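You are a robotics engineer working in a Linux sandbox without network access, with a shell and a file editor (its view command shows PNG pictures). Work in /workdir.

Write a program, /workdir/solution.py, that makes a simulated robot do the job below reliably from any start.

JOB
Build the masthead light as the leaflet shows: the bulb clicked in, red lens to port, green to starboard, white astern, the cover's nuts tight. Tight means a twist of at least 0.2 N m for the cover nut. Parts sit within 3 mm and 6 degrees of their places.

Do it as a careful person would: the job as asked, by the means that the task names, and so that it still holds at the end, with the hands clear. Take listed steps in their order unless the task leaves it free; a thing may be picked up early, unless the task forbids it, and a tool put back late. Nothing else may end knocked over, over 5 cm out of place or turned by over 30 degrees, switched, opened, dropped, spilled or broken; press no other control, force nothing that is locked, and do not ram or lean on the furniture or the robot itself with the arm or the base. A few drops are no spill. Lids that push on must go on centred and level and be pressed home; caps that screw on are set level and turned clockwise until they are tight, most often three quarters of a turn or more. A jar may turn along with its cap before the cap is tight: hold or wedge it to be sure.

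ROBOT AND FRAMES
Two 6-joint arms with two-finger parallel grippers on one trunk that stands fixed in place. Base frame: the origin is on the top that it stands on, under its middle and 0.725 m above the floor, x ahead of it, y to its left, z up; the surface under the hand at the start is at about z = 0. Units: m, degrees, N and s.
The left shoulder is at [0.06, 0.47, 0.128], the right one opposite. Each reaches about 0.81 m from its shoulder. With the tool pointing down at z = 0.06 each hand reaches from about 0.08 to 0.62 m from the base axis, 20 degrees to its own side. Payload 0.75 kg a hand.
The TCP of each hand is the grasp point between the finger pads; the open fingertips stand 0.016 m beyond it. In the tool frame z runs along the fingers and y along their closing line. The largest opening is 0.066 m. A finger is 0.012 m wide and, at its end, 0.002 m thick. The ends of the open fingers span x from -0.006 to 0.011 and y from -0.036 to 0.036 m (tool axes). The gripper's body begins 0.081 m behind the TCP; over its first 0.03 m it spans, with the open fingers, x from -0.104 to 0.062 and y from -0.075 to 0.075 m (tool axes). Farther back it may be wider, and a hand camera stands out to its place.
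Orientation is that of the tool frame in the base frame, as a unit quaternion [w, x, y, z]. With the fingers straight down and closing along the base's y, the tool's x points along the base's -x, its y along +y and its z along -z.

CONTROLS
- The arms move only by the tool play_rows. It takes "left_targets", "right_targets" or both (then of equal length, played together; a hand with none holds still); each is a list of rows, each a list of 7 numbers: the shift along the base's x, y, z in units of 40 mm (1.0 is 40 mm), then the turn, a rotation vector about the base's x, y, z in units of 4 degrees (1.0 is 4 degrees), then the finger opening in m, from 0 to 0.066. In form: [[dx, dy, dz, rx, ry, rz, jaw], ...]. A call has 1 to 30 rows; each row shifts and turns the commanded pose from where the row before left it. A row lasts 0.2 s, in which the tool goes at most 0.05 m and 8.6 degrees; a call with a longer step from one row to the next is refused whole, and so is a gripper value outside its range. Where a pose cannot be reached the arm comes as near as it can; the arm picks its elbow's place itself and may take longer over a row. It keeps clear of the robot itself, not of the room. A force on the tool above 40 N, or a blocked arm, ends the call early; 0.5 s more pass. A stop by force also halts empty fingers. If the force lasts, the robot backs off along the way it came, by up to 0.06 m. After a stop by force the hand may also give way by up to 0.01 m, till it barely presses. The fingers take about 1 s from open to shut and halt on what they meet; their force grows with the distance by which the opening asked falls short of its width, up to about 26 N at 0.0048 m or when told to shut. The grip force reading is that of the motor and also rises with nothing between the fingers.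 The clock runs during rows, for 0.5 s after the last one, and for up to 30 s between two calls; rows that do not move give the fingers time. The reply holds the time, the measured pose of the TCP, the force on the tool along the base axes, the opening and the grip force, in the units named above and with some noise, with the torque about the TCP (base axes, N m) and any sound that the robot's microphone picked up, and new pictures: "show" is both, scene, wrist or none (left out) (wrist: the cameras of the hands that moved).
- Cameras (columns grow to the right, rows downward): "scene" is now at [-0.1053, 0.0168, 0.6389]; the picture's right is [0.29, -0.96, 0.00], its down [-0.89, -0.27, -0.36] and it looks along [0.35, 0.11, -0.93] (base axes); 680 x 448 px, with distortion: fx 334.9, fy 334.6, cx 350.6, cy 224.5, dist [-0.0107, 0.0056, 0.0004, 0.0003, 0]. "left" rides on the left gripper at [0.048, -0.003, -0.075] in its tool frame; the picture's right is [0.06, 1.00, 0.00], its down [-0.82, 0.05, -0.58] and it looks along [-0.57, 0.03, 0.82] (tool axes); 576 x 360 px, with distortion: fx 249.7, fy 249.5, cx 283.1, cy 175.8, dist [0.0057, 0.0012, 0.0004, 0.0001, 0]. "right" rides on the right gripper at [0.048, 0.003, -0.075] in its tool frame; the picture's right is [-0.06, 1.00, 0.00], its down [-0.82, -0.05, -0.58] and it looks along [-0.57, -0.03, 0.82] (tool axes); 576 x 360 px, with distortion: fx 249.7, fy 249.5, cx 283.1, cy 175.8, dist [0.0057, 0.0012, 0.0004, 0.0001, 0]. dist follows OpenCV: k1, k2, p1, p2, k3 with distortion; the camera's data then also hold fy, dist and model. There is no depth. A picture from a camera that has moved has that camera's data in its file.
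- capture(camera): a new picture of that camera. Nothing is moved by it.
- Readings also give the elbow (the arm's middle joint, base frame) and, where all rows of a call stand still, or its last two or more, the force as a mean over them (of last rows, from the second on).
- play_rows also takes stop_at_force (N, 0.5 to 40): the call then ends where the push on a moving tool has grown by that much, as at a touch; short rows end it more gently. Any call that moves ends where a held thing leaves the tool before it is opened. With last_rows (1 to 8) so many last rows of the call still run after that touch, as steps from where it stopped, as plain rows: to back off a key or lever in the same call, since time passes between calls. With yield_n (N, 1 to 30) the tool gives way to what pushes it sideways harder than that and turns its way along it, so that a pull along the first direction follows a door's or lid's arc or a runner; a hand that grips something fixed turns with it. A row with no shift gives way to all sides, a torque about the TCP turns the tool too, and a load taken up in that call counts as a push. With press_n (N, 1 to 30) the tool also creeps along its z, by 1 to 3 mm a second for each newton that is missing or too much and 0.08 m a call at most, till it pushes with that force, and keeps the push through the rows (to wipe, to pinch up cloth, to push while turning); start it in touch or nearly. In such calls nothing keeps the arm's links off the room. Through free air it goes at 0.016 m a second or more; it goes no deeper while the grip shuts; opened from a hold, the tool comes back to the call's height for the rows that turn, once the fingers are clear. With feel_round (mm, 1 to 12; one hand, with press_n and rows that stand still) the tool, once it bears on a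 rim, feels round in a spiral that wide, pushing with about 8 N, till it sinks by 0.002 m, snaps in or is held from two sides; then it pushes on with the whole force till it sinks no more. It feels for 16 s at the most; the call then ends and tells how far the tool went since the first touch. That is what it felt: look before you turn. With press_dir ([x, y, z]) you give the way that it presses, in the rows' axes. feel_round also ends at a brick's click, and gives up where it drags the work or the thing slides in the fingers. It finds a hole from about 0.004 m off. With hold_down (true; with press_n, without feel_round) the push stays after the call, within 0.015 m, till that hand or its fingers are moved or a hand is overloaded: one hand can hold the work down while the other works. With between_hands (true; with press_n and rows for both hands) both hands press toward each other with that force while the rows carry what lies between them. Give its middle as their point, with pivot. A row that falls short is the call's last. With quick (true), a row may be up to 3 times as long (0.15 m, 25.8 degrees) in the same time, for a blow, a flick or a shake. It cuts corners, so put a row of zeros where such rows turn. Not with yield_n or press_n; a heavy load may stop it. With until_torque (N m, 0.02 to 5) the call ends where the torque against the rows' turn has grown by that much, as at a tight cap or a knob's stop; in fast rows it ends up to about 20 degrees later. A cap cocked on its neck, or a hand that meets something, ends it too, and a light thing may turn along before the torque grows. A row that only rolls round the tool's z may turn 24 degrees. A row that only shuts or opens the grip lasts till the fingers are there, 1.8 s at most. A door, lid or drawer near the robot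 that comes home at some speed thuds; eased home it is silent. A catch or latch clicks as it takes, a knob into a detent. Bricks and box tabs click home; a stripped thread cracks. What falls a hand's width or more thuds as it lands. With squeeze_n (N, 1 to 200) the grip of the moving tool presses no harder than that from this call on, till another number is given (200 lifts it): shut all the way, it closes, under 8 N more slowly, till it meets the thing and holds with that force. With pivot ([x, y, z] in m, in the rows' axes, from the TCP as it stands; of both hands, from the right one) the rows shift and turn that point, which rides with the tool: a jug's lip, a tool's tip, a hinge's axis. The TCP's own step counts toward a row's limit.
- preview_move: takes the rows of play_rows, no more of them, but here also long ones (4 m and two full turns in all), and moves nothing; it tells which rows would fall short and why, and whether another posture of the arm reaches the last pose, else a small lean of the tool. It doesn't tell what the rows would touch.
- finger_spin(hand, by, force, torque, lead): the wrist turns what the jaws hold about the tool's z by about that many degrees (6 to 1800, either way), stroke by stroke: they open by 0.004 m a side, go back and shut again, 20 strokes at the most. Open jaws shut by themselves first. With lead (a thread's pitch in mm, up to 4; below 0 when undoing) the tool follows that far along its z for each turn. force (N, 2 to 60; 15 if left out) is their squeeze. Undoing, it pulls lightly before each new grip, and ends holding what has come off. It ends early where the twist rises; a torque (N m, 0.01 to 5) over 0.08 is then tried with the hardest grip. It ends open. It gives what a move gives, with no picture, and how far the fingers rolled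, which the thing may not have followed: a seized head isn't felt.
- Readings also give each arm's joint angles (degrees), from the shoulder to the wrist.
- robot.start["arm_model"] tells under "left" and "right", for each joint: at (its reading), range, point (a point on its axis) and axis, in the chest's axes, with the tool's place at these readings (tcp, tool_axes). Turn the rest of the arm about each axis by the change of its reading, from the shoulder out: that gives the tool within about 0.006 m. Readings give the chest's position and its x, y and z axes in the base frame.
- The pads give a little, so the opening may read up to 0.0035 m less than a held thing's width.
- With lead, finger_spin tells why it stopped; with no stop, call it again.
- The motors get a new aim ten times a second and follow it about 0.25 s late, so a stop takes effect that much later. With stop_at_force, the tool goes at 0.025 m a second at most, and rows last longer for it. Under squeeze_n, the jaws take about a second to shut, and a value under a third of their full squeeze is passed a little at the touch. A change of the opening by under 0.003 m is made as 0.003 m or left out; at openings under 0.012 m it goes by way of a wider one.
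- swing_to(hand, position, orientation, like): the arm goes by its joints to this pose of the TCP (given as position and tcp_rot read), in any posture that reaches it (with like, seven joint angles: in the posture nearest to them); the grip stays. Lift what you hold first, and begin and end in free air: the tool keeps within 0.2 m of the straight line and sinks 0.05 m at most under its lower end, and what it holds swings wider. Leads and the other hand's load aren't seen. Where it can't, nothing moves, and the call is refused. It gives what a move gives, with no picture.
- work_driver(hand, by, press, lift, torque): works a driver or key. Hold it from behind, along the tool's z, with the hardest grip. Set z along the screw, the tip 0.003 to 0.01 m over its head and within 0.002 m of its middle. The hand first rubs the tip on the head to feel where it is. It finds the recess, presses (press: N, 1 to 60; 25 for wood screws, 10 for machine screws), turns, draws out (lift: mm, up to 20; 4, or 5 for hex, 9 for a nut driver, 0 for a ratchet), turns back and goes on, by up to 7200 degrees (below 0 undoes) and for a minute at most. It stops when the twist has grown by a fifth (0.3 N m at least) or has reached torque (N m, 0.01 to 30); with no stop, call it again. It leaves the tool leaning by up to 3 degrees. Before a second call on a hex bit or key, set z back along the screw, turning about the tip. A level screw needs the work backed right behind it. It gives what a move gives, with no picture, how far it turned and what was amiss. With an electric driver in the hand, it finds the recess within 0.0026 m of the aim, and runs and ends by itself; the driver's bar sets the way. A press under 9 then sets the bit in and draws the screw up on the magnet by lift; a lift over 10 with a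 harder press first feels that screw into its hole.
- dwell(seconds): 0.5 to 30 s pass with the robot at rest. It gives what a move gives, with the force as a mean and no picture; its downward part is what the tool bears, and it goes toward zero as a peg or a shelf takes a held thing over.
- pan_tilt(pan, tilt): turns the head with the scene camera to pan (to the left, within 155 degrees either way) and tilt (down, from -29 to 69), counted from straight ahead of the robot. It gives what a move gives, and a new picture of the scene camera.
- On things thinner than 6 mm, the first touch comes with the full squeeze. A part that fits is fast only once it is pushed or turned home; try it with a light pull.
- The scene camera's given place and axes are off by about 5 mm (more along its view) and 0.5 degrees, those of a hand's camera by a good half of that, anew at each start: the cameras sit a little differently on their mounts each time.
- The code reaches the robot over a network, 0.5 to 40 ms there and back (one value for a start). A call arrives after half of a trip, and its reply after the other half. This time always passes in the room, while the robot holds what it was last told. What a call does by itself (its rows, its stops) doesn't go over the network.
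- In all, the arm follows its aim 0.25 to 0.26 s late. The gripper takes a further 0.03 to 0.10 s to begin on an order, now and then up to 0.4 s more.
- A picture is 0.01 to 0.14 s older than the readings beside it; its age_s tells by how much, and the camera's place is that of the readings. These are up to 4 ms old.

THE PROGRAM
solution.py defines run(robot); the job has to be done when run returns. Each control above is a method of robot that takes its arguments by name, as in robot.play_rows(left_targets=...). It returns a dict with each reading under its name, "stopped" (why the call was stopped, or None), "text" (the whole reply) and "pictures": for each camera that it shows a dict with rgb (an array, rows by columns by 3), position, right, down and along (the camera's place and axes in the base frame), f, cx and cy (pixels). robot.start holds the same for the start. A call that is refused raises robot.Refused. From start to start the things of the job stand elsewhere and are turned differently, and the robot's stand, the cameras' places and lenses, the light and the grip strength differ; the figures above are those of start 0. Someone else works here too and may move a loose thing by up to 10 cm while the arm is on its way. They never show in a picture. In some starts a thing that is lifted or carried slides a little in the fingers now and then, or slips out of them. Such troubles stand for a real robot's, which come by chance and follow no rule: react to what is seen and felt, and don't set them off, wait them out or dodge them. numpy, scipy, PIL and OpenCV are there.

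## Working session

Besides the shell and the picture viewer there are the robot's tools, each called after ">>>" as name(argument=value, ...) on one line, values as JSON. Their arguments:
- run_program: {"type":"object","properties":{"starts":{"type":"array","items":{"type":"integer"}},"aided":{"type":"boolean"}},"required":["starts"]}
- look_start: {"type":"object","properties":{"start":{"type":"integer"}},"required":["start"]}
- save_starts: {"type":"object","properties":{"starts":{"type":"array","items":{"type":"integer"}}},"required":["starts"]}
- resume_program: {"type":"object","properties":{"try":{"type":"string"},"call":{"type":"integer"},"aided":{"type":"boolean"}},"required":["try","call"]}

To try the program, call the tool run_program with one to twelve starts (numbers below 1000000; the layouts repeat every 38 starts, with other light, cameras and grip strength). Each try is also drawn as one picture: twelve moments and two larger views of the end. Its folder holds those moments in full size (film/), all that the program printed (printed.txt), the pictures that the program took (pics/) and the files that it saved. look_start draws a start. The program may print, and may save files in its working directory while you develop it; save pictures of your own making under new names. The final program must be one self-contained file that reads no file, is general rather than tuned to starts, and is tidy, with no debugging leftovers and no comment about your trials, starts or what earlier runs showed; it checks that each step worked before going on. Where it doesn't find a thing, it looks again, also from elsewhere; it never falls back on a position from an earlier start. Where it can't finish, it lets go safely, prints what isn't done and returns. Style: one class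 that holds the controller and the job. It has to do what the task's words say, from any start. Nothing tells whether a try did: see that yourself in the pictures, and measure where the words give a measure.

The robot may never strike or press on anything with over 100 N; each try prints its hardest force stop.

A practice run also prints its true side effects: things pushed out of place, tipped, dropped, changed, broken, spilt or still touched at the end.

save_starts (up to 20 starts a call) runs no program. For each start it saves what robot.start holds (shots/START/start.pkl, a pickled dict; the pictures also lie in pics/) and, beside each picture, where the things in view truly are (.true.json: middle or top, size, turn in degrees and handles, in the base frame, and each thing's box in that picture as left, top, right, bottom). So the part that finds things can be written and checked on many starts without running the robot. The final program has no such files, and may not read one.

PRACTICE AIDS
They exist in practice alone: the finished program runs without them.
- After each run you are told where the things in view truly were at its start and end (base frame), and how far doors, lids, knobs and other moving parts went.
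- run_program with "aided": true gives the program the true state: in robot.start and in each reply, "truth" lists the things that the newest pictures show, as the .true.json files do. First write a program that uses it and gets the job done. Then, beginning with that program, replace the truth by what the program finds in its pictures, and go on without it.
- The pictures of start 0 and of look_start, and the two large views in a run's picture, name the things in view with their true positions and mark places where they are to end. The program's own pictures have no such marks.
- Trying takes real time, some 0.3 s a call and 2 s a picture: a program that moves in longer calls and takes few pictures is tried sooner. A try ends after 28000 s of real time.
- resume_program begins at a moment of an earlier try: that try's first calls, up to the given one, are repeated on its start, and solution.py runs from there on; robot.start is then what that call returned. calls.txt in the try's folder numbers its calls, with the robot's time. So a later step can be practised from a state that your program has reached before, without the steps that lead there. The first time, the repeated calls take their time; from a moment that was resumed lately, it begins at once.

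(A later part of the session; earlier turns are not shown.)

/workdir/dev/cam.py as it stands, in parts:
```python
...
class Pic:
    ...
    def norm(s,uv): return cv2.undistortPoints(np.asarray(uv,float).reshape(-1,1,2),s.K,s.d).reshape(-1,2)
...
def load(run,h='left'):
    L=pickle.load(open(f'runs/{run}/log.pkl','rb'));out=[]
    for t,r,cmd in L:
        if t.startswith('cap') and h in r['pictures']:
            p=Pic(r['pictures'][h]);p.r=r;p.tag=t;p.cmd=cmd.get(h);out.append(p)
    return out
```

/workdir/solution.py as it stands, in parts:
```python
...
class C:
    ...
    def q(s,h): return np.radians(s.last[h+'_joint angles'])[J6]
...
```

View /workdir/view/m.png

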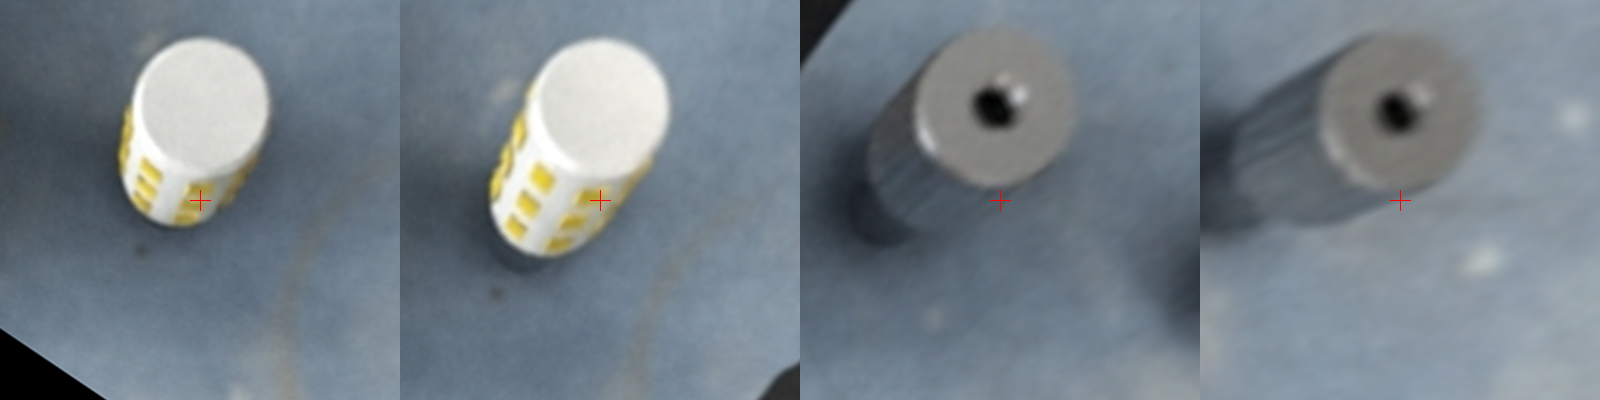

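```bash
cd /workdir; cat > dev/core1.py <<'E'
import pickle
from types import SimpleNamespace as Record
import cv2
import numpy as np
from scipy.spatial.transform import Rotation
DEG=np.pi/180
UP=np.array([0,0,1.])
JOINTS=[0,1,3,4,5,6]
def rot(v): return cv2.Rodrigues(np.asarray(v,float))[0]
def rotvec(R): return Rotation.from_matrix(R).as_rotvec()
def rot_z(a): return rot([0,0,a])
def rot_y(a): return rot([0,a,0])
def pose(R=np.eye(3),p=(0,0,0)):
    T=np.eye(4);T[:3,:3]=R;T[:3,3]=p;return T
def wrap(a): return (a+np.pi)%(2*np.pi)-np.pi
def heading(a): return np.array([np.cos(a),np.sin(a),0.])
def hand_down(p,yaw,lean=0.): return pose(rot_z(yaw)@rot_y(np.pi-lean),p)
def shifted(T,d): return pose(T[:3,:3],T[:3,3]+d)
inv=np.linalg.inv
def forward(arm,q,jac=False):
    s=arm.sign
    R1=rot_z(s*q[0]);R2=R1@rot_y(q[1]);R3=R2@rot_y(q[2]);R4=R3@rot_z(s*q[3]);R6=R4@rot_y(q[4])@rot_z(s*q[5])
    elbow=arm.shoulder+R2@arm.upper;wrist=elbow+R3[:,2]*arm.fore;tcp=wrist+R6[:,2]*arm.tool
    if not jac: return pose(R6,tcp)
    A=np.array([s*UP,R1[:,1],R1[:,1],s*R3[:,2],R4[:,1],s*R6[:,2]]);P=np.array([arm.shoulder,arm.shoulder,elbow,wrist,wrist,wrist])
    return np.vstack([np.cross(A,tcp-P).T,A.T])
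def backward(arm,T):
    w=T[:3,3]-arm.tool*T[:3,2]-arm.shoulder
    az=np.arctan2(w[1],w[0]);d=np.linalg.norm(w);l1=np.linalg.norm(arm.upper);bend=np.arctan2(arm.upper[0],arm.upper[2])
    e=np.arccos(np.clip((d*d-l1*l1-arm.fore**2)/(2*l1*arm.fore),-1,1))
    q1=np.arctan2(np.hypot(w[0],w[1]),w[2])-np.arctan2(arm.fore*np.sin(e),l1+arm.fore*np.cos(e))-bend;q2=e+bend
    W=(rot_z(az)@rot_y(q1+q2)).T@T[:3,:3]
    s=arm.sign
    return np.array([s*az,q1,q2,s*np.arctan2(W[1,2],W[0,2]),np.arccos(np.clip(W[2,2],-1,1)),s*np.arctan2(W[2,1],-W[2,0])])
class Ctl:
    def __init__(self,robot):
        self.robot=robot;self.arms={};self.log=[]
        for side in('left','right'):
            s=-1 if side=='left' else 1
            self.arms[side]=Record(side=side,sign=s,shoulder=np.array([.06,-s*.47,.128]),upper=np.array([.0595,0,.3]),fore=.3,tool=.1997,offset=np.zeros(6),foot=np.eye(4),jaw=.066,
               sag=np.array([0,.8,.5,0,0,0])*DEG,play=np.array([.14,.7,.42,.15,.22,.18])*DEG,way=np.zeros(6))
        self.note(robot.start)
        for a in self.arms.values(): a.command=forward(a,a.q)
    def note(self,r,tag=''):
        for a in self.arms.values():
            if a.side+'_position' in r:
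                w,x,y,z=r[a.side+'_tcp_rot'];a.q=backward(a,pose(Rotation.from_quat([x,y,z,w]).as_matrix(),r[a.side+'_position']));a.width=r[a.side+'_grip_width']
        self.log.append((tag,r,{h:self.tcp(a) for h,a in self.arms.items()}));self.r=r
        return r
    def tcp(self,a): return a.foot@forward(a,a.q+a.offset)
    def joints(self,a,T): return backward(a,inv(a.foot)@T)-a.offset
    def swing(self,a,T):
        C=forward(a,self.joints(a,T)-a.sag);x,y,z,w=Rotation.from_matrix(C[:3,:3]).as_quat()
        self.note(self.robot.swing_to(hand=a.side,position=C[:3,3].tolist(),orientation=[w,x,y,z]));a.command=C
    def play(self,a,poses,**kw):
        rows=[];C=a.command
        for T in poses:
            rows.append([*((T[:3,3]-C[:3,3])/.04).tolist(),*(rotvec(T[:3,:3]@C[:3,:3].T)/(4*DEG)).tolist(),a.jaw]);C=T
        r=self.note(self.robot.play_rows(**{a.side+'_targets':rows},**kw));a.command=C
        if r['stopped']:
            print('STOP',r['stopped'])
            if 'now the measured' in r['stopped']: a.command=forward(a,a.q)
        for k in r:
            if k not in self.log[0][1] and 'mean force' not in k and 'joints allow' not in k: print('   ',k,':',r[k])
        return r
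    def move(self,a,goal,step=.03,hold=1,**kw):
        q0,q1=a.q,self.joints(a,goal);S=self.tcp(a)
        n=int(max(np.linalg.norm(goal[:3,3]-S[:3,3])/step,abs((q1-q0)[5]-(q1-q0)[0])/(6.5*DEG),np.linalg.norm(rotvec(goal[:3,:3]@S[:3,:3].T))/(6*DEG)))+1
        poses=[];before=q0
        for t in np.arange(1,n+1)/n:
            T=a.foot@forward(a,q0+t*(q1-q0)+a.offset);T[:3,3]=S[:3,3]+t*(goal[:3,3]-S[:3,3]);q=self.joints(a,T)
            a.way=np.clip((q-before)*n/(.08*DEG),-1,1);before=q
            aim=q-a.sag+a.way*a.play;poses.append(forward(a,aim))
        poses+=poses[-1:]*hold
        for i in range(0,len(poses),30):
            r=self.play(a,poses[i:i+30],**kw)
            if r['stopped']: break
        a.err=a.q-q1;a.went=a.q-q0
        self.log[-1]+=(dict(q0=q0,q1=q1,q=a.q,aim=aim,way=a.way,n=n,side=a.side),)
        return r
    def settle(self,a,goal,tol=.0003,tries=6,step=.03):
        for i in range(tries):
            r=self.move(a,goal,step)
            if r['stopped']: return
            a.sag=a.sag+a.err*(.7 if i else .4)
            e=self.tcp(a)[:3,3]-goal[:3,3]
            if np.hypot(*e[:2])<tol and abs(e[2])<2*tol and np.abs(a.err).max()<tol*15: break
        print('  settle',i+1,np.round(e*1e3,1),np.round(a.err/DEG,2))
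    def grip(self,a,jaw,**kw):
        a.jaw=jaw;return self.play(a,[a.command]*4,**kw)
    def cap(self,c,tag=''): return self.note(self.robot.capture(camera=c),'cap'+tag)
    def say(self,a,label,name=None):
        T=self.tcp(a);s=''
        for t in self.r.get('truth',[]):
            if t['name']==name and np.hypot(*(T[:2,3]-t['centre'][:2]))<.04: s+=' %s yaw %s tilt %s %s'%(t['centre'],t['yaw'],t['tilt'],{k:v for k,v in t.items() if k not in('name','centre','yaw','tilt','size','box')})
        print(label,np.round(T[:3,3]*1e3,1),np.round(T[:2,2]/DEG,1),'w',a.width,'F',self.r.get(a.side+'_ft_force'),s)
    def save(self): pickle.dump(self.log,open('log.pkl','wb'))
E
cat dev/core1.py > solution.py; cat >> solution.py <<'E'
def run(robot):
    c=Ctl(robot);L=c.arms['left'];L.offset=np.array([0,.49,-.61,.02,-3.31,2.65])*DEG
    B=np.array([.29196,.10004,0]);S=np.array([.0143,0,0])
    try:
        c.note(robot.pan_tilt(pan=10,tilt=62))
        c.swing(L,hand_down([.26,.33,.2],-40*DEG))
        p=np.array([.242,.307,0])+S;y=-40*DEG
        L.jaw=.04
        c.settle(L,hand_down(p+.075*UP,y));c.cap('left')
        c.settle(L,hand_down(p+.040*UP,y),step=.008);c.cap('left');c.say(L,'at bulb','led bulb')
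        c.grip(L,0);c.say(L,'grip','led bulb');c.cap('left')
        c.move(L,hand_down(p+.17*UP,y));c.say(L,'lift','led bulb');c.cap('left')
        y=-60*DEG
        c.move(L,hand_down(B+.17*UP,y));c.settle(L,hand_down(B+.11*UP,y),step=.01);c.say(L,'over','led bulb');c.cap('left');c.cap('scene')
        for z in (.106,.102,.098,.094,.09,.086,.082):
            c.move(L,hand_down(B+z*UP,y),.002);c.say(L,'down %.3f'%z,'led bulb')
        for f in (10,20,28):
            r=c.play(L,[L.command]*12,press_n=f);c.say(L,'press','led bulb')
        print(r['text']);c.cap('left')
        c.play(L,[L.command]*3);c.say(L,'rest','led bulb')
        c.grip(L,.032);c.say(L,'open','led bulb');print((L.q-backward(L,L.command))/DEG)
        c.move(L,hand_down(B+.18*UP,y));c.say(L,'up');c.cap('left')
        for name,cen,yaw,depth,slot in (('red lens',(.094,.069),27,.0178,56.25),('green lens',(.064,.22),53,.0178,-56.25),('white lens',(.244,.399),102,.0243,180)):
            p=np.array([*cen,0])+S+heading(yaw*DEG)*(depth/2-.002)
            d=-90 if name[0]!='w' else -90
            y=(yaw+d)*DEG
            c.swing(L,hand_down(c.tcp(L)[:3,3]+.01*UP,-60*DEG))
            c.move(L,hand_down(p+.17*UP,y));L.jaw=.03
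            c.settle(L,hand_down(p+.08*UP,y));c.cap('left')
            c.settle(L,hand_down(p+.044*UP,y),step=.008);c.say(L,'at',name);c.cap('left')
            c.grip(L,0);c.say(L,'grip',name)
            c.move(L,hand_down(p+.175*UP,y));c.say(L,'lift',name);c.cap('left')
            y=(slot+d)*DEG;p=B+.0425*heading(slot*DEG)
            c.move(L,hand_down(p+.175*UP,y));c.settle(L,hand_down(p+.165*UP,y));c.cap('left')
            for z in (.15,.13,.11):
                c.settle(L,hand_down(p+z*UP,y),step=.005);c.say(L,'over',name)
            c.cap('left')
            for z in (.104,.098,.094,.09):
                c.move(L,hand_down(p+z*UP,y),.002);c.say(L,'down %.3f'%z,name)
            c.move(L,c.tcp(L));c.grip(L,.016);c.say(L,'open',name)
            c.move(L,hand_down(p+.125*UP,y),.006);c.say(L,'up',name);c.move(L,hand_down(p+.18*UP,y));c.cap('left')
            c.move(L,hand_down(p+.18*UP,-60*DEG))
    finally: c.save()
E
```

```text
(no output)
```

>>> run_program(starts=[0], aided=true)

```text
start 0: the program ran to its end; ended at 215 s after 188 calls; force stops 0; side effects: none; picture: runs/006_start0/film.png
truly, at the start (base frame, m): red lens middle [0.094, 0.069, 0.025], turned 27.0 degrees; green lens middle [0.064, 0.22, 0.025], turned 53.0 degrees; white lens middle [0.244, 0.399, 0.025], turned 102.0 degrees; light cover middle [0.406, -0.097, 0.01], turned -91.0 degrees; led bulb middle [0.242, 0.307, 0.022], turned 91.0 degrees; cover nut middle [0.242, -0.129, 0.012], turned -42.0 degrees; cover nut middle [0.197, -0.256, 0.012], turned -164.0 degrees; cover nut middle [0.258, -0.065, 0.012], turned 110.0 degrees; leaflet middle [0.545, -0.62, 0.133], turned -90.0 degrees; bulb block middle [0.328, 0.42, 0.007], turned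 -90.0 degrees; catch pot middle [0.278, -0.58, 0.043], turned -90.0 degrees; liner cup middle [0.198, -0.42, 0.033], turned -90.0 degrees; leaflet middle [0.495, 0.232, 0.133], turned -90.0 degrees; pot lid middle [0.363, -0.78, 0.017], turned -90.0 degrees
truly, at the end (base frame, m): red lens middle [0.298, 0.129, 0.075], turned 53.0 degrees; green lens middle [0.297, 0.069, 0.075], turned -59.0 degrees; white lens middle [0.248, 0.094, 0.083], turned 177.0 degrees; light cover middle [0.406, -0.097, 0.01], turned -91.0 degrees; led bulb middle [0.278, 0.1, 0.072], turned 70.0 degrees; cover nut middle [0.242, -0.129, 0.012], turned -42.0 degrees; cover nut middle [0.197, -0.256, 0.012], turned -164.0 degrees; cover nut middle [0.258, -0.065, 0.012], turned 110.0 degrees; leaflet middle [0.495, 0.232, 0.133], turned -90.0 degrees; leaflet middle [0.545, -0.62, 0.133], turned -90.0 degrees; catch pot middle [0.278, -0.58, 0.043], turned -90.0 degrees; liner cup middle [0.198, -0.42, 0.033], turned -90.0 degrees; bulb block middle [0.328, 0.42, 0.007], turned -90.0 degrees; pot lid middle [0.363, -0.78, 0.017], turned -90.0 degrees
.076] yaw -59.0 tilt 2 {'foot_top_z': [0.05, 0.102]}
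down 0.090 [314.3  63.4  95.4] [ 0.3 -0.6] w 0.0036 F [2.4, -4.5, 14.1]  [0.298, 0.069, 0.075] yaw -59.0 tilt 2 {'foot_top_z': [0.05, 0.101]}
open [314.   63.4  95.4] [ 0.2 -0.6] w 0.0166 F [2.0, -4.0, 0.6]  [0.297, 0.069, 0.075] yaw -59.0 tilt 0 {'foot_top_z': [0.05, 0.1]}
up [315.5  65.3 123.5] [0. 0.] w 0.0166 F [0.2, -0.1, -5.3]  [0.297, 0.069, 0.075] yaw -59.0 tilt 0 {'foot_top_z': [0.05, 0.1]}
  settle 6 [-0.2  0.1 -0.8] [ 0.15  0.13  0.06 -0.17 -0.09  0.19]
  settle 6 [ 1.  -0.6  2.9] [ 0.3  -0.74 -0.05 -0.29  0.07  0.66]
at [257.2 408.3  46.9] [ 0.8 -0. ] w 0.0302 F [1.5, -0.2, -4.2]  [0.244, 0.399, 0.025] yaw 102.0 tilt 0 {'foot_top_z': [0.0, 0.05]}
grip [257.6 408.1  47.3] [ 0.8 -0. ] w 0.0036 F [-0.7, 0.8, -1.1]  [0.244, 0.397, 0.025] yaw 99.0 tilt 0 {'foot_top_z': [0.0, 0.05]}
lift [254.3 409.6 174.8] [ 0.2 -0. ] w 0.0036 F [1.1, -0.6, -6.8]  [0.241, 0.399, 0.153] yaw 99.0 tilt 1 {'foot_top_z': [0.127, 0.178]}
  settle 6 [0.6 0.6 0.2] [-0.15 -0.04  0.03  0.08  0.03 -0.26]
  settle 4 [-0.  -0.1 -0.1] [ 0.01  0.04 -0.05 -0.02  0.05  0.16]
over [249.4 100.  149.9] [-0.   0.1] w 0.0032 F [2.6, -5.4, 1.3]  [0.245, 0.098, 0.128] yaw 177.0 tilt 1 {'foot_top_z': [0.103, 0.154]}
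  settle 1 [0.1 0.  0.2] [-0.    0.03 -0.07 -0.02  0.1   0.14]
over [249.5 100.1 130.2] [-0.   0.1] w 0.0032 F [0.7, -1.9, 3.4]  [0.246, 0.098, 0.108] yaw 177.0 tilt 1 {'foot_top_z': [0.083, 0.134]}
  settle 6 [-0.2 -0.2  0.3] [-0.02  0.07 -0.17  0.13  0.22  0.08]
over [249.3  99.9 110.3] [-0.2  0.1] w 0.0032 F [3.8, -7.1, 0.5]  [0.245, 0.098, 0.089] yaw 177.0 tilt 1 {'foot_top_z': [0.063, 0.115]}
down 0.104 [250.4 100.2 105.2] [ 0.2 -0.1] w 0.0032 F [-0.5, -1.1, 7.3]  [0.246, 0.098, 0.083] yaw 177.0 tilt 1 {'foot_top_z': [0.058, 0.109]}
down 0.098 [249.6  99.3 104.4] [ 0.5 -0.8] w 0.0036 F [0.3, -1.3, 17.3]  [0.246, 0.097, 0.083] yaw 177.0 tilt 2 {'foot_top_z': [0.057, 0.109]}
down 0.094 [250.1  98.5 104.4] [ 0.5 -1.2] w 0.0032 F [-2.7, 4.2, 20.2]  [0.247, 0.096, 0.083] yaw 177.0 tilt 1 {'foot_top_z': [0.058, 0.108]}
down 0.090 [250.6  97.5 104.3] [ 0.8 -1.7] w 0.0032 F [-2.2, 4.0, 26.4]  [0.247, 0.095, 0.083] yaw 177.0 tilt 1 {'foot_top_z': [0.058, 0.109]}
open [251.1  97.  104.3] [ 0.9 -1.9] w 0.0166 F [0.2, -0.1, -1.2]  [0.248, 0.094, 0.083] yaw 177.0 tilt 0 {'foot_top_z': [0.058, 0.108]}
up [249.8  99.9 125.6] [ 0.1 -0. ] w 0.0166 F [-0.9, -0.9, -5.3]  [0.248, 0.094, 0.083] yaw 177.0 tilt 0 {'foot_top_z': [0.058, 0.108]}
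```

```bash
cd /workdir; cut -c1-220 runs/006*/printed.txt | grep -v -e ^right -e ^chest | sed "s/{'foot_top_z': //"
```

```text
  settle 6 [-0.5  0.   0.1] [ 0.08 -0.02  0.01 -0.02  0.1   0.15]
  settle 6 [ 1.  -0.5  1.9] [-0.12 -0.5   0.09  0.1  -0.26 -0.13]
at bulb [257.3 306.5  41.9] [ 0.5 -0.5] w 0.04 F None  [0.242, 0.307, 0.022] yaw 91.0 tilt 0 [0.0, 0.044]}
grip [257.1 306.6  41.9] [ 0.4 -0.6] w 0.0194 F [5.0, -4.9, 0.5]  [0.242, 0.307, 0.022] yaw 91.0 tilt 0 [0.0, 0.044]}
lift [255.2 307.1 169.9] [ 0.3 -0.1] w 0.0194 F [0.2, -1.6, -5.2]  [0.24, 0.308, 0.15] yaw 91.0 tilt 1 [0.128, 0.172]}
  settle 6 [-0.7 -0.1 -0.7] [ 0.19  0.09 -0.   -0.24  0.07  0.07]
over [291.2  99.9 109.3] [0.1 0.3] w 0.0194 F [5.6, -9.2, -0.4]  [0.277, 0.101, 0.09] yaw 71.0 tilt 1 [0.067, 0.112]}
down 0.106 [291.8 100.5 106. ] [ 0.  -0.1] w 0.0194 F [0.3, -1.3, 3.7]  [0.277, 0.101, 0.086] yaw 71.0 tilt 1 [0.064, 0.108]}
down 0.102 [292.1 100.2 102.5] [ 0.1 -0.2] w 0.0194 F [0.3, -0.8, 4.5]  [0.278, 0.101, 0.083] yaw 71.0 tilt 1 [0.061, 0.105]}
down 0.098 [292.2  99.8  98.3] [ 0.  -0.3] w 0.0194 F [1.0, -1.6, 4.4]  [0.278, 0.1, 0.078] yaw 71.0 tilt 1 [0.056, 0.101]}
down 0.094 [292.3  99.7  94.9] [ 0.  -0.3] w 0.0194 F [0.1, -2.2, 4.0]  [0.278, 0.1, 0.075] yaw 71.0 tilt 0 [0.053, 0.097]}
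down 0.090 [292.7  99.2  93. ] [ 0.2 -0.6] w 0.0194 F [1.1, -2.8, 10.6]  [0.278, 0.1, 0.073] yaw 71.0 tilt 0 [0.051, 0.095]}
down 0.086 [292.6  99.   92.9] [ 0.4 -0.6] w 0.0194 F [0.1, -1.0, 17.2]  [0.278, 0.099, 0.073] yaw 71.0 tilt 0 [0.051, 0.095]}
    heard : snap
down 0.082 [292.3  99.1  92.1] [ 0.5 -0.9] w 0.0194 F [-1.1, 1.7, 21.9]  [0.278, 0.1, 0.072] yaw 71.0 tilt 1 [0.05, 0.094]}
press [292.3  99.   92.1] [ 0.5 -0.9] w 0.0194 F [-2.7, 3.9, 11.5]  [0.278, 0.1, 0.072] yaw 71.0 tilt 1 [0.05, 0.094]}
press [292.4  98.9  91.7] [ 0.8 -1.1] w 0.0194 F [-3.5, 5.7, 23.9]  [0.278, 0.1, 0.072] yaw 71.0 tilt 1 [0.05, 0.094]}
press [293.5  97.1  85.2] [ 1.4 -2.2] w 0.0194 F [-5.0, 6.9, 28.9]  [0.278, 0.1, 0.072] yaw 70.0 tilt 1 [0.05, 0.094]}
clock: 46.1
left_position: [0.2859, 0.1094, 0.0857]
left_tcp_rot: [-0.006, 0.517, 0.856, 0.004]
left_ft_force: [-5.0, 6.9, 28.9]
left_mean force: [-3.12, 5.13, 27.57]
left_ft_torque: [0.3, 0.19, 0.05]
left_grip_width: 0.0194
left_grip_force: 25.6
left_joint angles: [57.9, 18.0, 0.0, 93.5, 0.0, 69.4, -4.4]
left_elbow: [0.139, 0.344, 0.395]
left joints allow a turn about the tool's z of: [170.0, -180.0]
head pan, tilt: [10.0, 62.1]
rest [293.5  97.   85. ] [ 1.4 -2.2] w 0.0194 F [-4.1, 6.0, 30.4]  [0.278, 0.1, 0.072] yaw 70.0 tilt 1 [0.05, 0.094]}
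open [288.6  94.7  78.4] [ 0.8 -1.7] w 0.032 F [-5.6, 4.5, 22.8]  [0.278, 0.1, 0.072] yaw 70.0 tilt 0 [0.05, 0.094]}
[ 0.68938634 -0.01162079  1.19372335  0.03498547 -2.44730626  0.06462715]
up [290.8 102.  162.2] [ 0.2 -0.5] w 0.0324 F [1.1, -1.5, -5.9] 
  settle 6 [-0.  -1.7  2. ] [ 0.03 -0.02 -0.38  0.02  0.14 -0.14]
  settle 1 [0.1 0.1 0.1] [-0.03  0.   -0.04  0.05  0.1   0.1 ]
at [114.5  72.2  44.1] [-0.1  0.1] w 0.0295 F [-0.1, -1.4, 4.2]  [0.094, 0.069, 0.025] yaw 27.0 tilt 0 [0.0, 0.05]}
grip [114.3  72.4  43.5] [-0.1  0.1] w 0.0032 F [0.4, -1.5, 5.4]  [0.094, 0.07, 0.025] yaw 24.0 tilt 0 [0.0, 0.05]}
lift [115.3  72.  175.2] [-0.  -0.1] w 0.0032 F [1.4, -0.9, -6.6]  [0.094, 0.069, 0.157] yaw 24.0 tilt 0 [0.132, 0.182]}
  settle 5 [ 0.1 -0.1  0.2] [-0.02  0.05 -0.1   0.03  0.09  0.01]
  settle 2 [0.1 0.2 0.4] [-0.04 -0.02 -0.05  0.03  0.1  -0.  ]
over [315.6 135.6 150.4] [-0.  0.] w 0.0032 F [1.4, -2.9, 1.0]  [0.297, 0.13, 0.133] yaw 53.0 tilt 0 [0.108, 0.158]}
  settle 6 [-0.  -0.1  0.3] [-0.    0.02 -0.09  0.04  0.11  0.14]
over [315.5 135.3 130.3] [-0.  0.] w 0.0032 F [-5.2, 5.4, -2.0]  [0.297, 0.129, 0.113] yaw 53.0 tilt 0 [0.088, 0.138]}
  settle 5 [-0.  -0.   0.3] [-0.01  0.01 -0.07  0.03  0.1  -0.01]
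over [315.5 135.3 110.3] [-0.  0.] w 0.0032 F [-0.1, 1.3, -1.4]  [0.297, 0.13, 0.093] yaw 53.0 tilt 0 [0.068, 0.118]}
down 0.104 [316.3 135.2 103.7] [0.2 0.1] w 0.0032 F [0.9, 0.2, 4.0]  [0.298, 0.129, 0.086] yaw 53.0 tilt 0 [0.061, 0.111]}
down 0.098 [316.8 135.2  97.2] [0.1 0.2] w 0.0032 F [1.2, -0.2, 4.6]  [0.299, 0.13, 0.08] yaw 53.0 tilt 0 [0.055, 0.105]}
down 0.094 [316.1 135.4  94. ] [-0.1 -0.1] w 0.0032 F [2.6, -3.6, 3.1]  [0.298, 0.13, 0.077] yaw 53.0 tilt 0 [0.052, 0.102]}
down 0.090 [316.4 135.2  92.3] [ 0.2 -0.2] w 0.0032 F [1.6, -0.6, 13.3]  [0.298, 0.129, 0.075] yaw 53.0 tilt 0 [0.05, 0.1]}
open [316.4 134.8  92.2] [ 0.2 -0.4] w 0.0162 F [3.6, -3.3, 1.1]  [0.298, 0.129, 0.075] yaw 53.0 tilt 0 [0.05, 0.1]}
up [316.  134.7 123.9] [-0.  -0.2] w 0.0162 F [0.5, 0.1, -5.7]  [0.298, 0.129, 0.075] yaw 53.0 tilt 0 [0.05, 0.1]}
  settle 6 [-0.2  0.9 -1.2] [ 0.18  0.15  0.12 -0.21  0.    0.03]
  settle 6 [-1.2 -1.4  2.2] [ 0.3  -0.18 -0.35  0.02  0.38  0.18]
at [ 81.2 224.1  46.2] [ 0.  -0.1] w 0.0302 F [0.0, -2.5, -4.3]  [0.064, 0.22, 0.025] yaw 53.0 tilt 0 [0.0, 0.05]}
grip [ 81.3 223.5  46.7] [-0.1 -0.4] w 0.0032 F [0.1, -0.6, -0.6]  [0.062, 0.218, 0.025] yaw 50.0 tilt 0 [0.0, 0.05]}
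lift [ 82.3 225.7 174. ] [-0.  -0.3] w 0.0032 F [-1.1, -1.5, -5.2]  [0.063, 0.22, 0.152] yaw 50.0 tilt 0 [0.127, 0.177]}
  settle 6 [-0.6 -1.   2.3] [ 0.06 -0.13 -0.24  0.15  0.08 -0.19]
  settle 6 [-0.3 -0.4  0.4] [ 0.02 -0.02 -0.06  0.09  0.02  0.02]
over [315.3  64.3 150.4] [-0.  -0.1] w 0.0032 F [2.7, -3.7, 3.9]  [0.299, 0.07, 0.13] yaw -60.0 tilt 1 [0.105, 0.155]}
  settle 4 [ 0.1 -0.1  0. ] [ 0.   -0.04  0.05 -0.02 -0.11  0.12]
over [315.7  64.6 130. ] [ 0.1 -0.1] w 0.0032 F [1.6, -3.0, 0.5]  [0.299, 0.07, 0.11] yaw -60.0 tilt 1 [0.084, 0.135]}
  settle 2 [ 0.2 -0.1  0.4] [ 0.06  0.02 -0.1  -0.17  0.07 -0.13]
over [315.8  64.6 110.4] [0.1 0.1] w 0.0032 F [2.4, -2.4, 0.7]  [0.299, 0.07, 0.09] yaw -60.0 tilt 1 [0.065, 0.115]}
down 0.104 [315.3  64.7 104.4] [0.1 0.2] w 0.0032 F [1.1, -1.4, 4.0]  [0.299, 0.07, 0.084] yaw -60.0 tilt 1 [0.059, 0.109]}
down 0.098 [313.8  63.3 100.3] [-0.  -0.2] w 0.0032 F [-0.7, -1.8, 7.4]  [0.297, 0.069, 0.08] yaw -59.0 tilt 3 [0.054, 0.107]}
down 0.094 [313.8  63.3  96. ] [-0.  -0.2] w 0.0032 F [0.0, -1.1, 7.0]  [0.297, 0.069, 0.076] yaw -59.0 tilt 2 [0.05, 0.102]}
down 0.090 [314.3  63.4  95.4] [ 0.3 -0.6] w 0.0036 F [2.4, -4.5, 14.1]  [0.298, 0.069, 0.075] yaw -59.0 tilt 2 [0.05, 0.101]}
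open [314.   63.4  95.4] [ 0.2 -0.6] w 0.0166 F [2.0, -4.0, 0.6]  [0.297, 0.069, 0.075] yaw -59.0 tilt 0 [0.05, 0.1]}
up [315.5  65.3 123.5] [0. 0.] w 0.0166 F [0.2, -0.1, -5.3]  [0.297, 0.069, 0.075] yaw -59.0 tilt 0 [0.05, 0.1]}
  settle 6 [-0.2  0.1 -0.8] [ 0.15  0.13  0.06 -0.17 -0.09  0.19]
  settle 6 [ 1.  -0.6  2.9] [ 0.3  -0.74 -0.05 -0.29  0.07  0.66]
at [257.2 408.3  46.9] [ 0.8 -0. ] w 0.0302 F [1.5, -0.2, -4.2]  [0.244, 0.399, 0.025] yaw 102.0 tilt 0 [0.0, 0.05]}
grip [257.6 408.1  47.3] [ 0.8 -0. ] w 0.0036 F [-0.7, 0.8, -1.1]  [0.244, 0.397, 0.025] yaw 99.0 tilt 0 [0.0, 0.05]}
lift [254.3 409.6 174.8] [ 0.2 -0. ] w 0.0036 F [1.1, -0.6, -6.8]  [0.241, 0.399, 0.153] yaw 99.0 tilt 1 [0.127, 0.178]}
  settle 6 [0.6 0.6 0.2] [-0.15 -0.04  0.03  0.08  0.03 -0.26]
  settle 4 [-0.  -0.1 -0.1] [ 0.01  0.04 -0.05 -0.02  0.05  0.16]
over [249.4 100.  149.9] [-0.   0.1] w 0.0032 F [2.6, -5.4, 1.3]  [0.245, 0.098, 0.128] yaw 177.0 tilt 1 [0.103, 0.154]}
  settle 1 [0.1 0.  0.2] [-0.    0.03 -0.07 -0.02  0.1   0.14]
over [249.5 100.1 130.2] [-0.   0.1] w 0.0032 F [0.7, -1.9, 3.4]  [0.246, 0.098, 0.108] yaw 177.0 tilt 1 [0.083, 0.134]}
  settle 6 [-0.2 -0.2  0.3] [-0.02  0.07 -0.17  0.13  0.22  0.08]
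over [249.3  99.9 110.3] [-0.2  0.1] w 0.0032 F [3.8, -7.1, 0.5]  [0.245, 0.098, 0.089] yaw 177.0 tilt 1 [0.063, 0.115]}
down 0.104 [250.4 100.2 105.2] [ 0.2 -0.1] w 0.0032 F [-0.5, -1.1, 7.3]  [0.246, 0.098, 0.083] yaw 177.0 tilt 1 [0.058, 0.109]}
down 0.098 [249.6  99.3 104.4] [ 0.5 -0.8] w 0.0036 F [0.3, -1.3, 17.3]  [0.246, 0.097, 0.083] yaw 177.0 tilt 2 [0.057, 0.109]}
down 0.094 [250.1  98.5 104.4] [ 0.5 -1.2] w 0.0032 F [-2.7, 4.2, 20.2]  [0.247, 0.096, 0.083] yaw 177.0 tilt 1 [0.058, 0.108]}
down 0.090 [250.6  97.5 104.3] [ 0.8 -1.7] w 0.0032 F [-2.2, 4.0, 26.4]  [0.247, 0.095, 0.083] yaw 177.0 tilt 1 [0.058, 0.109]}
open [251.1  97.  104.3] [ 0.9 -1.9] w 0.0166 F [0.2, -0.1, -1.2]  [0.248, 0.094, 0.083] yaw 177.0 tilt 0 [0.058, 0.108]}
up [249.8  99.9 125.6] [ 0.1 -0. ] w 0.0166 F [-0.9, -0.9, -5.3]  [0.248, 0.094, 0.083] yaw 177.0 tilt 0 [0.058, 0.108]}
```

```bash
cd /workdir; cat > /tmp/a.py <<'E'
import pickle,numpy as np
np.set_printoptions(formatter={'float':lambda v:'%5.2f'%v},linewidth=170)
L=pickle.load(open('runs/006_start0/log.pkl','rb'))
M=[l[3] for l in L if len(l)>3];D=np.degrees
for k in list(range(1,18))+list(range(62,74)):
    m=M[k];print(k,m['n'],'daim',D(m['aim']-M[k-1]['aim'])[[0,1,2,4]],'went',D(m['q']-m['q0'])[[0,1,2,4]],'q-aim',D(m['q']-m['aim'])[[0,1,2,4]])
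E
python3 /tmp/a.py; sed -n 3,12p runs/006_start0/calls.txt
```

```text
1 1 daim [-0.18  0.13 -0.91  0.53] went [ 0.02  0.29 -0.11  0.25] q-aim [ 0.07 -0.06  1.04 -0.30]
2 1 daim [-0.06 -0.43  0.07 -0.29] went [-0.12  0.02 -0.18  0.05] q-aim [ 0.01  0.39  0.79  0.05]
3 1 daim [ 0.26 -0.12  0.81 -0.20] went [ 0.06  0.02  0.07 -0.16] q-aim [-0.19  0.53  0.06  0.09]
4 1 daim [-0.08 -0.14 -0.13  0.48] went [-0.02  0.03 -0.01  0.41] q-aim [-0.14  0.70  0.17  0.02]
5 1 daim [ 0.07 -0.33  0.11 -0.67] went [ 0.13 -0.06  0.07 -0.23] q-aim [-0.08  0.97  0.13  0.46]
6 5 daim [-0.28  5.67  3.48 -8.09] went [ 0.05  4.84  3.34 -8.40] q-aim [ 0.24  0.14 -0.01  0.15]
7 1 daim [-0.06 -1.47 -0.19  0.55] went [-0.10 -0.60 -0.05  0.40] q-aim [ 0.20  1.01  0.13  0.00]
8 1 daim [ 0.06  1.69  0.27 -0.52] went [-0.17  0.69  0.17 -0.35] q-aim [-0.03  0.01  0.03  0.18]
9 1 daim [ 0.29 -1.59 -0.89  0.60] went [ 0.04 -0.71  0.00  0.13] q-aim [-0.28  0.89  0.92 -0.29]
10 1 daim [ 0.07  1.71 -0.06  0.07] went [ 0.45  0.98 -0.31  0.27] q-aim [ 0.11  0.17  0.68 -0.09]
11 1 daim [-0.53 -1.78  1.00 -0.56] went [-0.48 -1.05  0.32 -0.43] q-aim [ 0.16  0.90 -0.01  0.03]
12 5 daim [ 0.37 -11.66 -17.08 28.81] went [ 0.40 -11.79 -16.00 28.27] q-aim [ 0.14  0.72  1.12 -0.55]
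13 8 daim [18.21 35.50 -40.02  5.92] went [18.18 35.12 -40.21  5.95] q-aim [ 0.11  0.33  0.93 -0.52]
14 6 daim [-0.28  2.29  9.13 -11.02] went [-0.12  2.46  7.85 -9.85] q-aim [ 0.26  0.50 -0.35  0.66]
15 1 daim [-0.01 -1.74  0.13 -0.22] went [-0.21 -0.54  0.57 -0.74] q-aim [ 0.06  1.70  0.10  0.14]
16 1 daim [ 0.36 -0.21 -1.02  0.58] went [-0.03 -0.21 -0.30  0.10] q-aim [-0.32  1.70  0.82 -0.35]
17 1 daim [ 0.12 -0.07  0.66  0.07] went [ 0.31 -0.17  0.14  0.08] q-aim [-0.13  1.60  0.29 -0.34]
62 2 daim [-0.05 -1.92 -7.95  9.87] went [ 0.07 -1.98 -8.17 10.21] q-aim [-0.12  1.58  0.75 -0.06]
63 5 daim [-0.12  0.48  0.84 -0.15] went [ 0.11 -0.08  0.23  0.03] q-aim [ 0.12  1.02  0.15  0.11]
64 9 daim [32.29 -33.17 38.82 -6.11] went [32.13 -33.35 39.84 -7.53] q-aim [-0.05  0.86  0.10 -0.04]
65 4 daim [-0.28  8.25 12.42 -19.59] went [-0.21  7.40 12.51 -19.50] q-aim [ 0.01  0.00  0.18  0.05]
66 1 daim [ 0.31  0.06 -0.90  0.58] went [ 0.09  0.30 -0.27  0.33] q-aim [-0.21  0.25  0.81 -0.20]
67 1 daim [-0.16 -1.51  0.93 -0.13] went [-0.06 -0.90  0.21 -0.08] q-aim [-0.12  0.86  0.10 -0.16]
68 1 daim [ 0.15  1.92 -0.90  0.22] went [ 0.08  1.17 -0.08  0.03] q-aim [-0.19  0.11  0.92 -0.35]
69 1 daim [-0.15 -1.70  0.34  0.05] went [-0.00 -0.86 -0.10  0.14] q-aim [-0.04  0.96  0.48 -0.27]
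70 1 daim [-0.01  1.70  0.55 -0.42] went [ 0.16  0.58  0.20 -0.06] q-aim [ 0.14 -0.17  0.14  0.09]
71 5 daim [-0.23  4.62  3.58 -8.46] went [-0.17  4.91  3.29 -8.06] q-aim [ 0.20  0.12 -0.15  0.49]
72 1 daim [ 0.12 -1.53  0.10 -0.14] went [-0.14 -0.66  0.10 -0.32] q-aim [-0.06  0.99 -0.15  0.31]
73 1 daim [ 0.25  1.63  0.11  0.14] went [ 0.43  0.57  0.23 -0.17] q-aim [ 0.13 -0.08 -0.02  0.00]
3 4.2 s play_rows
4 5.1 s play_rows
5 6.0 s play_rows
6 6.9 s play_rows
7 7.8 s play_rows
8 8.8 s play_rows
9 8.8 s capture
10 10.5 s play_rows
11 11.4 s play_rows
12 12.3 s play_rows
```

```bash
cd /workdir; grep -n capture runs/006_start0/calls.txt | tail -4; python3 - <<'E'
s=open('dev/core1.py').read()
s=s.replace("sag=np.array([0,.8,.5,0,0,0])*DEG,play=np.array([.14,.7,.42,.15,.22,.18])*DEG","sag=np.array([0,0,.5,0,0,0])*DEG,play=np.array([.12,.1,.38,.12,.2,.15])*DEG")
s=s.replace("aim=q-a.sag+a.way*a.play;","reach=np.hypot(*(T[:2,3]-a.shoulder[:2]))*np.eye(6)[1]*DEG;aim=q-a.sag-2.0*reach+a.way*(a.play+1.2*reach);")
s=s.replace("            a.sag=a.sag+a.err*(.7 if i else .4)\n","""            if i:
                a.sag=a.sag+a.err*.5;a.play=np.clip(a.play-a.way*a.err*.5,-.2*DEG*np.eye(6)[1],.7*DEG)
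            else: a.sag=a.sag+a.err*.3
""")
open('dev/core1.py','w').write(s)
E
cat dev/core1.py > solution.py; cat >> solution.py <<'E'
def run(robot):
    c=Ctl(robot);L=c.arms['left'];L.offset=np.array([0,.49,-.61,.02,-3.31,2.65])*DEG
    B=np.array([.29196,.10004,0]);S=np.array([.0143,0,0])
    try:
        c.note(robot.dwell(seconds=.5));L.jaw=0;name='white lens'
        y=93*DEG;p=B+.0425*heading(183*DEG)+[0,.0045,0]
        c.swing(L,hand_down(p+.17*UP,y))
        for z in (.15,.11):
            c.settle(L,hand_down(p+z*UP,y),step=.005);c.say(L,'over',name)
        for z in (.1,.094):
            c.move(L,hand_down(p+z*UP,y),.002);c.say(L,'down %.3f'%z,name)
        c.move(L,c.tcp(L));c.grip(L,.016);c.say(L,'open',name)
        c.move(L,hand_down(p+.125*UP,y),.006);c.say(L,'up',name);c.move(L,hand_down(p+.17*UP,y))
        c.move(L,hand_down(B+.17*UP,-58*DEG));c.cap('left')
        name='light cover';y=-58*DEG;ln=28*DEG;p=np.array([.406,-.097,0])+S-.005*heading(y);L.jaw=.05
        c.move(L,hand_down([.37,-.02,.16],y,ln))
        c.settle(L,hand_down(p+.055*UP,y,ln));c.cap('left');c.settle(L,hand_down(p+.028*UP,y,ln),step=.005);c.cap('left');c.grip(L,0);c.say(L,'grip',name)
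        c.move(L,hand_down(p+.07*UP-.02*heading(y),y,ln));c.say(L,'lift',name)
        c.move(L,hand_down([.17,-.05,.07],-75*DEG,ln));c.move(L,hand_down([.14,.0,.05],-80*DEG,ln));c.move(L,hand_down([.14,.0,.026],-80*DEG,ln),.004);c.grip(L,.05);c.say(L,'put',name)
        c.move(L,hand_down([.14,.0,.08],-80*DEG,ln));c.move(L,hand_down([.14,.0,.08],-80*DEG));r=c.cap('left')
        t=[t for t in r['truth'] if t['name']==name][0];p=np.array(t['centre'])*[1,1,0]+S;y=(t['yaw']+90-60)*DEG
        c.settle(L,hand_down(p+.06*UP,y));c.cap('left');c.settle(L,hand_down(p+.002*heading(y)+.024*UP,y),step=.006);c.cap('left');c.grip(L,0);c.say(L,'grip',name);c.cap('left')
        c.move(L,hand_down(p+.16*UP,y));y=-60*DEG;c.move(L,hand_down(B+.16*UP,y));c.settle(L,hand_down(B+.15*UP,y),step=.005);c.say(L,'over',name);r=c.cap('left');c.cap('scene')
        t=[t for t in r['truth'] if t['name']==name][0];p=B+(np.array([.2777,.1,0])-t['centre'])*[1,1,0];y-=(t['yaw']+90)*DEG
        c.settle(L,hand_down(p+.144*UP,y),step=.003);c.say(L,'over',name)
        for z in (.14,.136,.132,.128,.124,.12):
            c.move(L,hand_down(p+z*UP,y),.002);c.say(L,'down %.3f'%z,name)
        c.cap('left');c.move(L,c.tcp(L));c.grip(L,.04);c.say(L,'open',name);c.move(L,hand_down(p+.18*UP,y));c.cap('left')
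        name='cover nut';p=np.array([.258,-.065,0])+S
        c.move(L,hand_down([.26,-.03,.15],y));c.settle(L,hand_down(p+.06*UP,y));c.cap('left');c.settle(L,hand_down(p+.023*UP,y),step=.006);c.cap('left');c.grip(L,0);c.say(L,'grip',name)
        c.move(L,hand_down([.26,-.03,.16],y));p=B+.0425*heading(-112.5*DEG)
        c.move(L,hand_down(p+.16*UP,y));c.settle(L,hand_down(p+.145*UP,y),step=.005);c.say(L,'over',name);c.cap('left')
        for z in (.14,.137,.134,.131):
            c.move(L,hand_down(p+z*UP,y),.002);c.say(L,'down %.3f'%z,name)
        c.cap('left')
        r=c.note(robot.finger_spin(hand='left',by=1800,force=15,torque=.25,lead=1.));print(r['text']);c.say(L,'spun',name);c.cap('left')
    finally: c.save()
E
```

```text
158:158 175.4 s capture
166:166 184.2 s capture
178:178 196.4 s capture
187:187 208.8 s capture
```

>>> resume_program(try="runs/006_start0", call=166, aided=true)

```text
start 0: the program ran to its end; ended at 366 s after 111 calls; force stops 0; side effects: none; picture: runs/007_start0/film.png
truly, at the start (base frame, m): red lens middle [0.094, 0.069, 0.025], turned 27.0 degrees; green lens middle [0.064, 0.22, 0.025], turned 53.0 degrees; white lens middle [0.244, 0.399, 0.025], turned 102.0 degrees; light cover middle [0.406, -0.097, 0.01], turned -91.0 degrees; led bulb middle [0.242, 0.307, 0.022], turned 91.0 degrees; cover nut middle [0.242, -0.129, 0.012], turned -42.0 degrees; cover nut middle [0.197, -0.256, 0.012], turned -164.0 degrees; cover nut middle [0.258, -0.065, 0.012], turned 110.0 degrees; leaflet middle [0.545, -0.62, 0.133], turned -90.0 degrees; bulb block middle [0.328, 0.42, 0.007], turned -90.0 degrees; catch pot middle [0.278, -0.58, 0.043], turned -90.0 degrees; liner cup middle [0.198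, -0.42, 0.033], turned -90.0 degrees; leaflet middle [0.495, 0.232, 0.133], turned -90.0 degrees; pot lid middle [0.363, -0.78, 0.017], turned -90.0 degrees
truly, at the end (base frame, m): white lens middle [0.246, 0.099, 0.075], turned -180.0 degrees; light cover middle [0.278, 0.1, 0.11], turned -90.0 degrees; cover nut middle [0.242, -0.129, 0.012], turned -42.0 degrees; cover nut middle [0.197, -0.256, 0.012], turned -164.0 degrees; cover nut middle [0.262, 0.061, 0.123], turned 114.0 degrees; leaflet middle [0.495, 0.232, 0.133], turned -90.0 degrees; leaflet middle [0.545, -0.62, 0.133], turned -90.0 degrees; catch pot middle [0.278, -0.58, 0.043], turned -90.0 degrees; liner cup middle [0.198, -0.42, 0.033], turned -90.0 degrees; bulb block middle [0.328, 0.42, 0.007], turned -90.0 degrees; pot lid middle [0.363, -0.78, 0.017], turned -90.0 degrees
[0.277, 0.101, 0.113] yaw -90.0 tilt 0 {'foot_top_z': [0.103, 0.123]}
down 0.124 [293.1  98.6 124.3] [0.1 0.3] w 0.0227 F [1.7, -1.4, 9.4]  [0.278, 0.101, 0.11] yaw -90.0 tilt 0 {'foot_top_z': [0.101, 0.12]}
down 0.120 [293.5  97.9 124. ] [ 0.3 -0.1] w 0.0227 F [2.0, -2.4, 14.9]  [0.278, 0.1, 0.11] yaw -90.0 tilt 0 {'foot_top_z': [0.1, 0.119]}
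open [293.5  98.  123.3] [ 0.2 -0.2] w 0.04 F [4.6, -7.7, 1.6]  [0.278, 0.1, 0.11] yaw -90.0 tilt 0 {'foot_top_z': [0.1, 0.119]}
  settle 6 [ 0.4 -0.6  2.7] [-0.01 -0.07 -0.38 -0.02  0.21  0.07]
  settle 6 [-0.4  0.3 -1.4] [ 0.02 -0.07  0.41  0.03 -0.33  0.09]
grip [272.  -64.7  22. ] [-0. -0.] w 0.0234 F [7.4, -15.3, -0.6]  [0.259, -0.065, 0.012] yaw 110.0 tilt 0 {'foot_top_z': [0.0, 0.023]}
  settle 6 [-0.6  0.2  0.9] [ 0.01 -0.22  0.17  0.12 -0.1   0.07]
over [275.1  61.  145.9] [-0.  -0.2] w 0.0234 F [0.5, -1.2, -6.4]  [0.261, 0.061, 0.136] yaw 110.0 tilt 0 {'foot_top_z': [0.124, 0.147]}
down 0.140 [275.6  60.8 141.8] [ 0.1 -0.1] w 0.0234 F [1.8, -2.0, 3.2]  [0.262, 0.061, 0.131] yaw 110.0 tilt 0 {'foot_top_z': [0.12, 0.143]}
down 0.137 [275.6  60.7 139.3] [ 0.1 -0.1] w 0.0234 F [0.6, -1.4, 4.0]  [0.262, 0.061, 0.129] yaw 110.0 tilt 0 {'foot_top_z': [0.117, 0.14]}
down 0.134 [275.9  60.8 136.1] [ 0.1 -0.1] w 0.0234 F [-0.2, -0.8, 2.7]  [0.262, 0.06, 0.126] yaw 110.0 tilt 0 {'foot_top_z': [0.114, 0.137]}
down 0.131 [275.7  61.2 134.2] [ 0.1 -0.1] w 0.0234 F [1.6, -1.7, 8.5]  [0.262, 0.061, 0.124] yaw 110.0 tilt 0 {'foot_top_z': [0.112, 0.135]}
clock: 366.0
left_position: [0.2694, 0.074, 0.1354]
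left_tcp_rot: [-0.023, 0.966, -0.258, -0.02]
left_ft_force: [-0.3, 1.9, -0.5]
left_mean force: [-0.29, 1.04, -0.54]
left_ft_torque: [-0.18, 0.03, 0.05]
left_grip_width: 0.0367
left_grip_force: 0.0
left_joint angles: [62.2, 21.4, 0.0, 78.4, -0.2, 83.7, -147.7]
left_elbow: [0.137, 0.3241, 0.3859]
right_position: [0.3965, -0.4701, 0.3043]
right_tcp_rot: [-0.005, 0.001, 1.0, -0.003]
right_ft_force: [-0.4, 0.1, -0.5]
right_mean force: [-0.1, 0.08, 0.18]
right_ft_torque: [-0.01, 0.01, -0.02]
right_grip_width: 0.0659
right_grip_force: 0.1
right_joint angles: [0.2, -2.2, 0.0, 77.9, -0.3, 104.9, 0.2]
right_elbow: [0.1081, -0.4701, 0.4299]
chest position: [0.0, -0.0001, 0.128]
chest axes: [[1.0, 0.0, 0.0], [0.0, 1.0, 0.0], [0.0, 0.0, 1.0]]
head pan, tilt: [10.0, 62.1]
fingers rolled: 355.0
strokes: 9
spun [276.   61.4 134.2] [0.  0.1] w 0.0367 F [-0.3, 1.9, -0.5]  [0.262, 0.061, 0.123] yaw 114.0 tilt 0 {'foot_top_z': [0.111, 0.134]}
```

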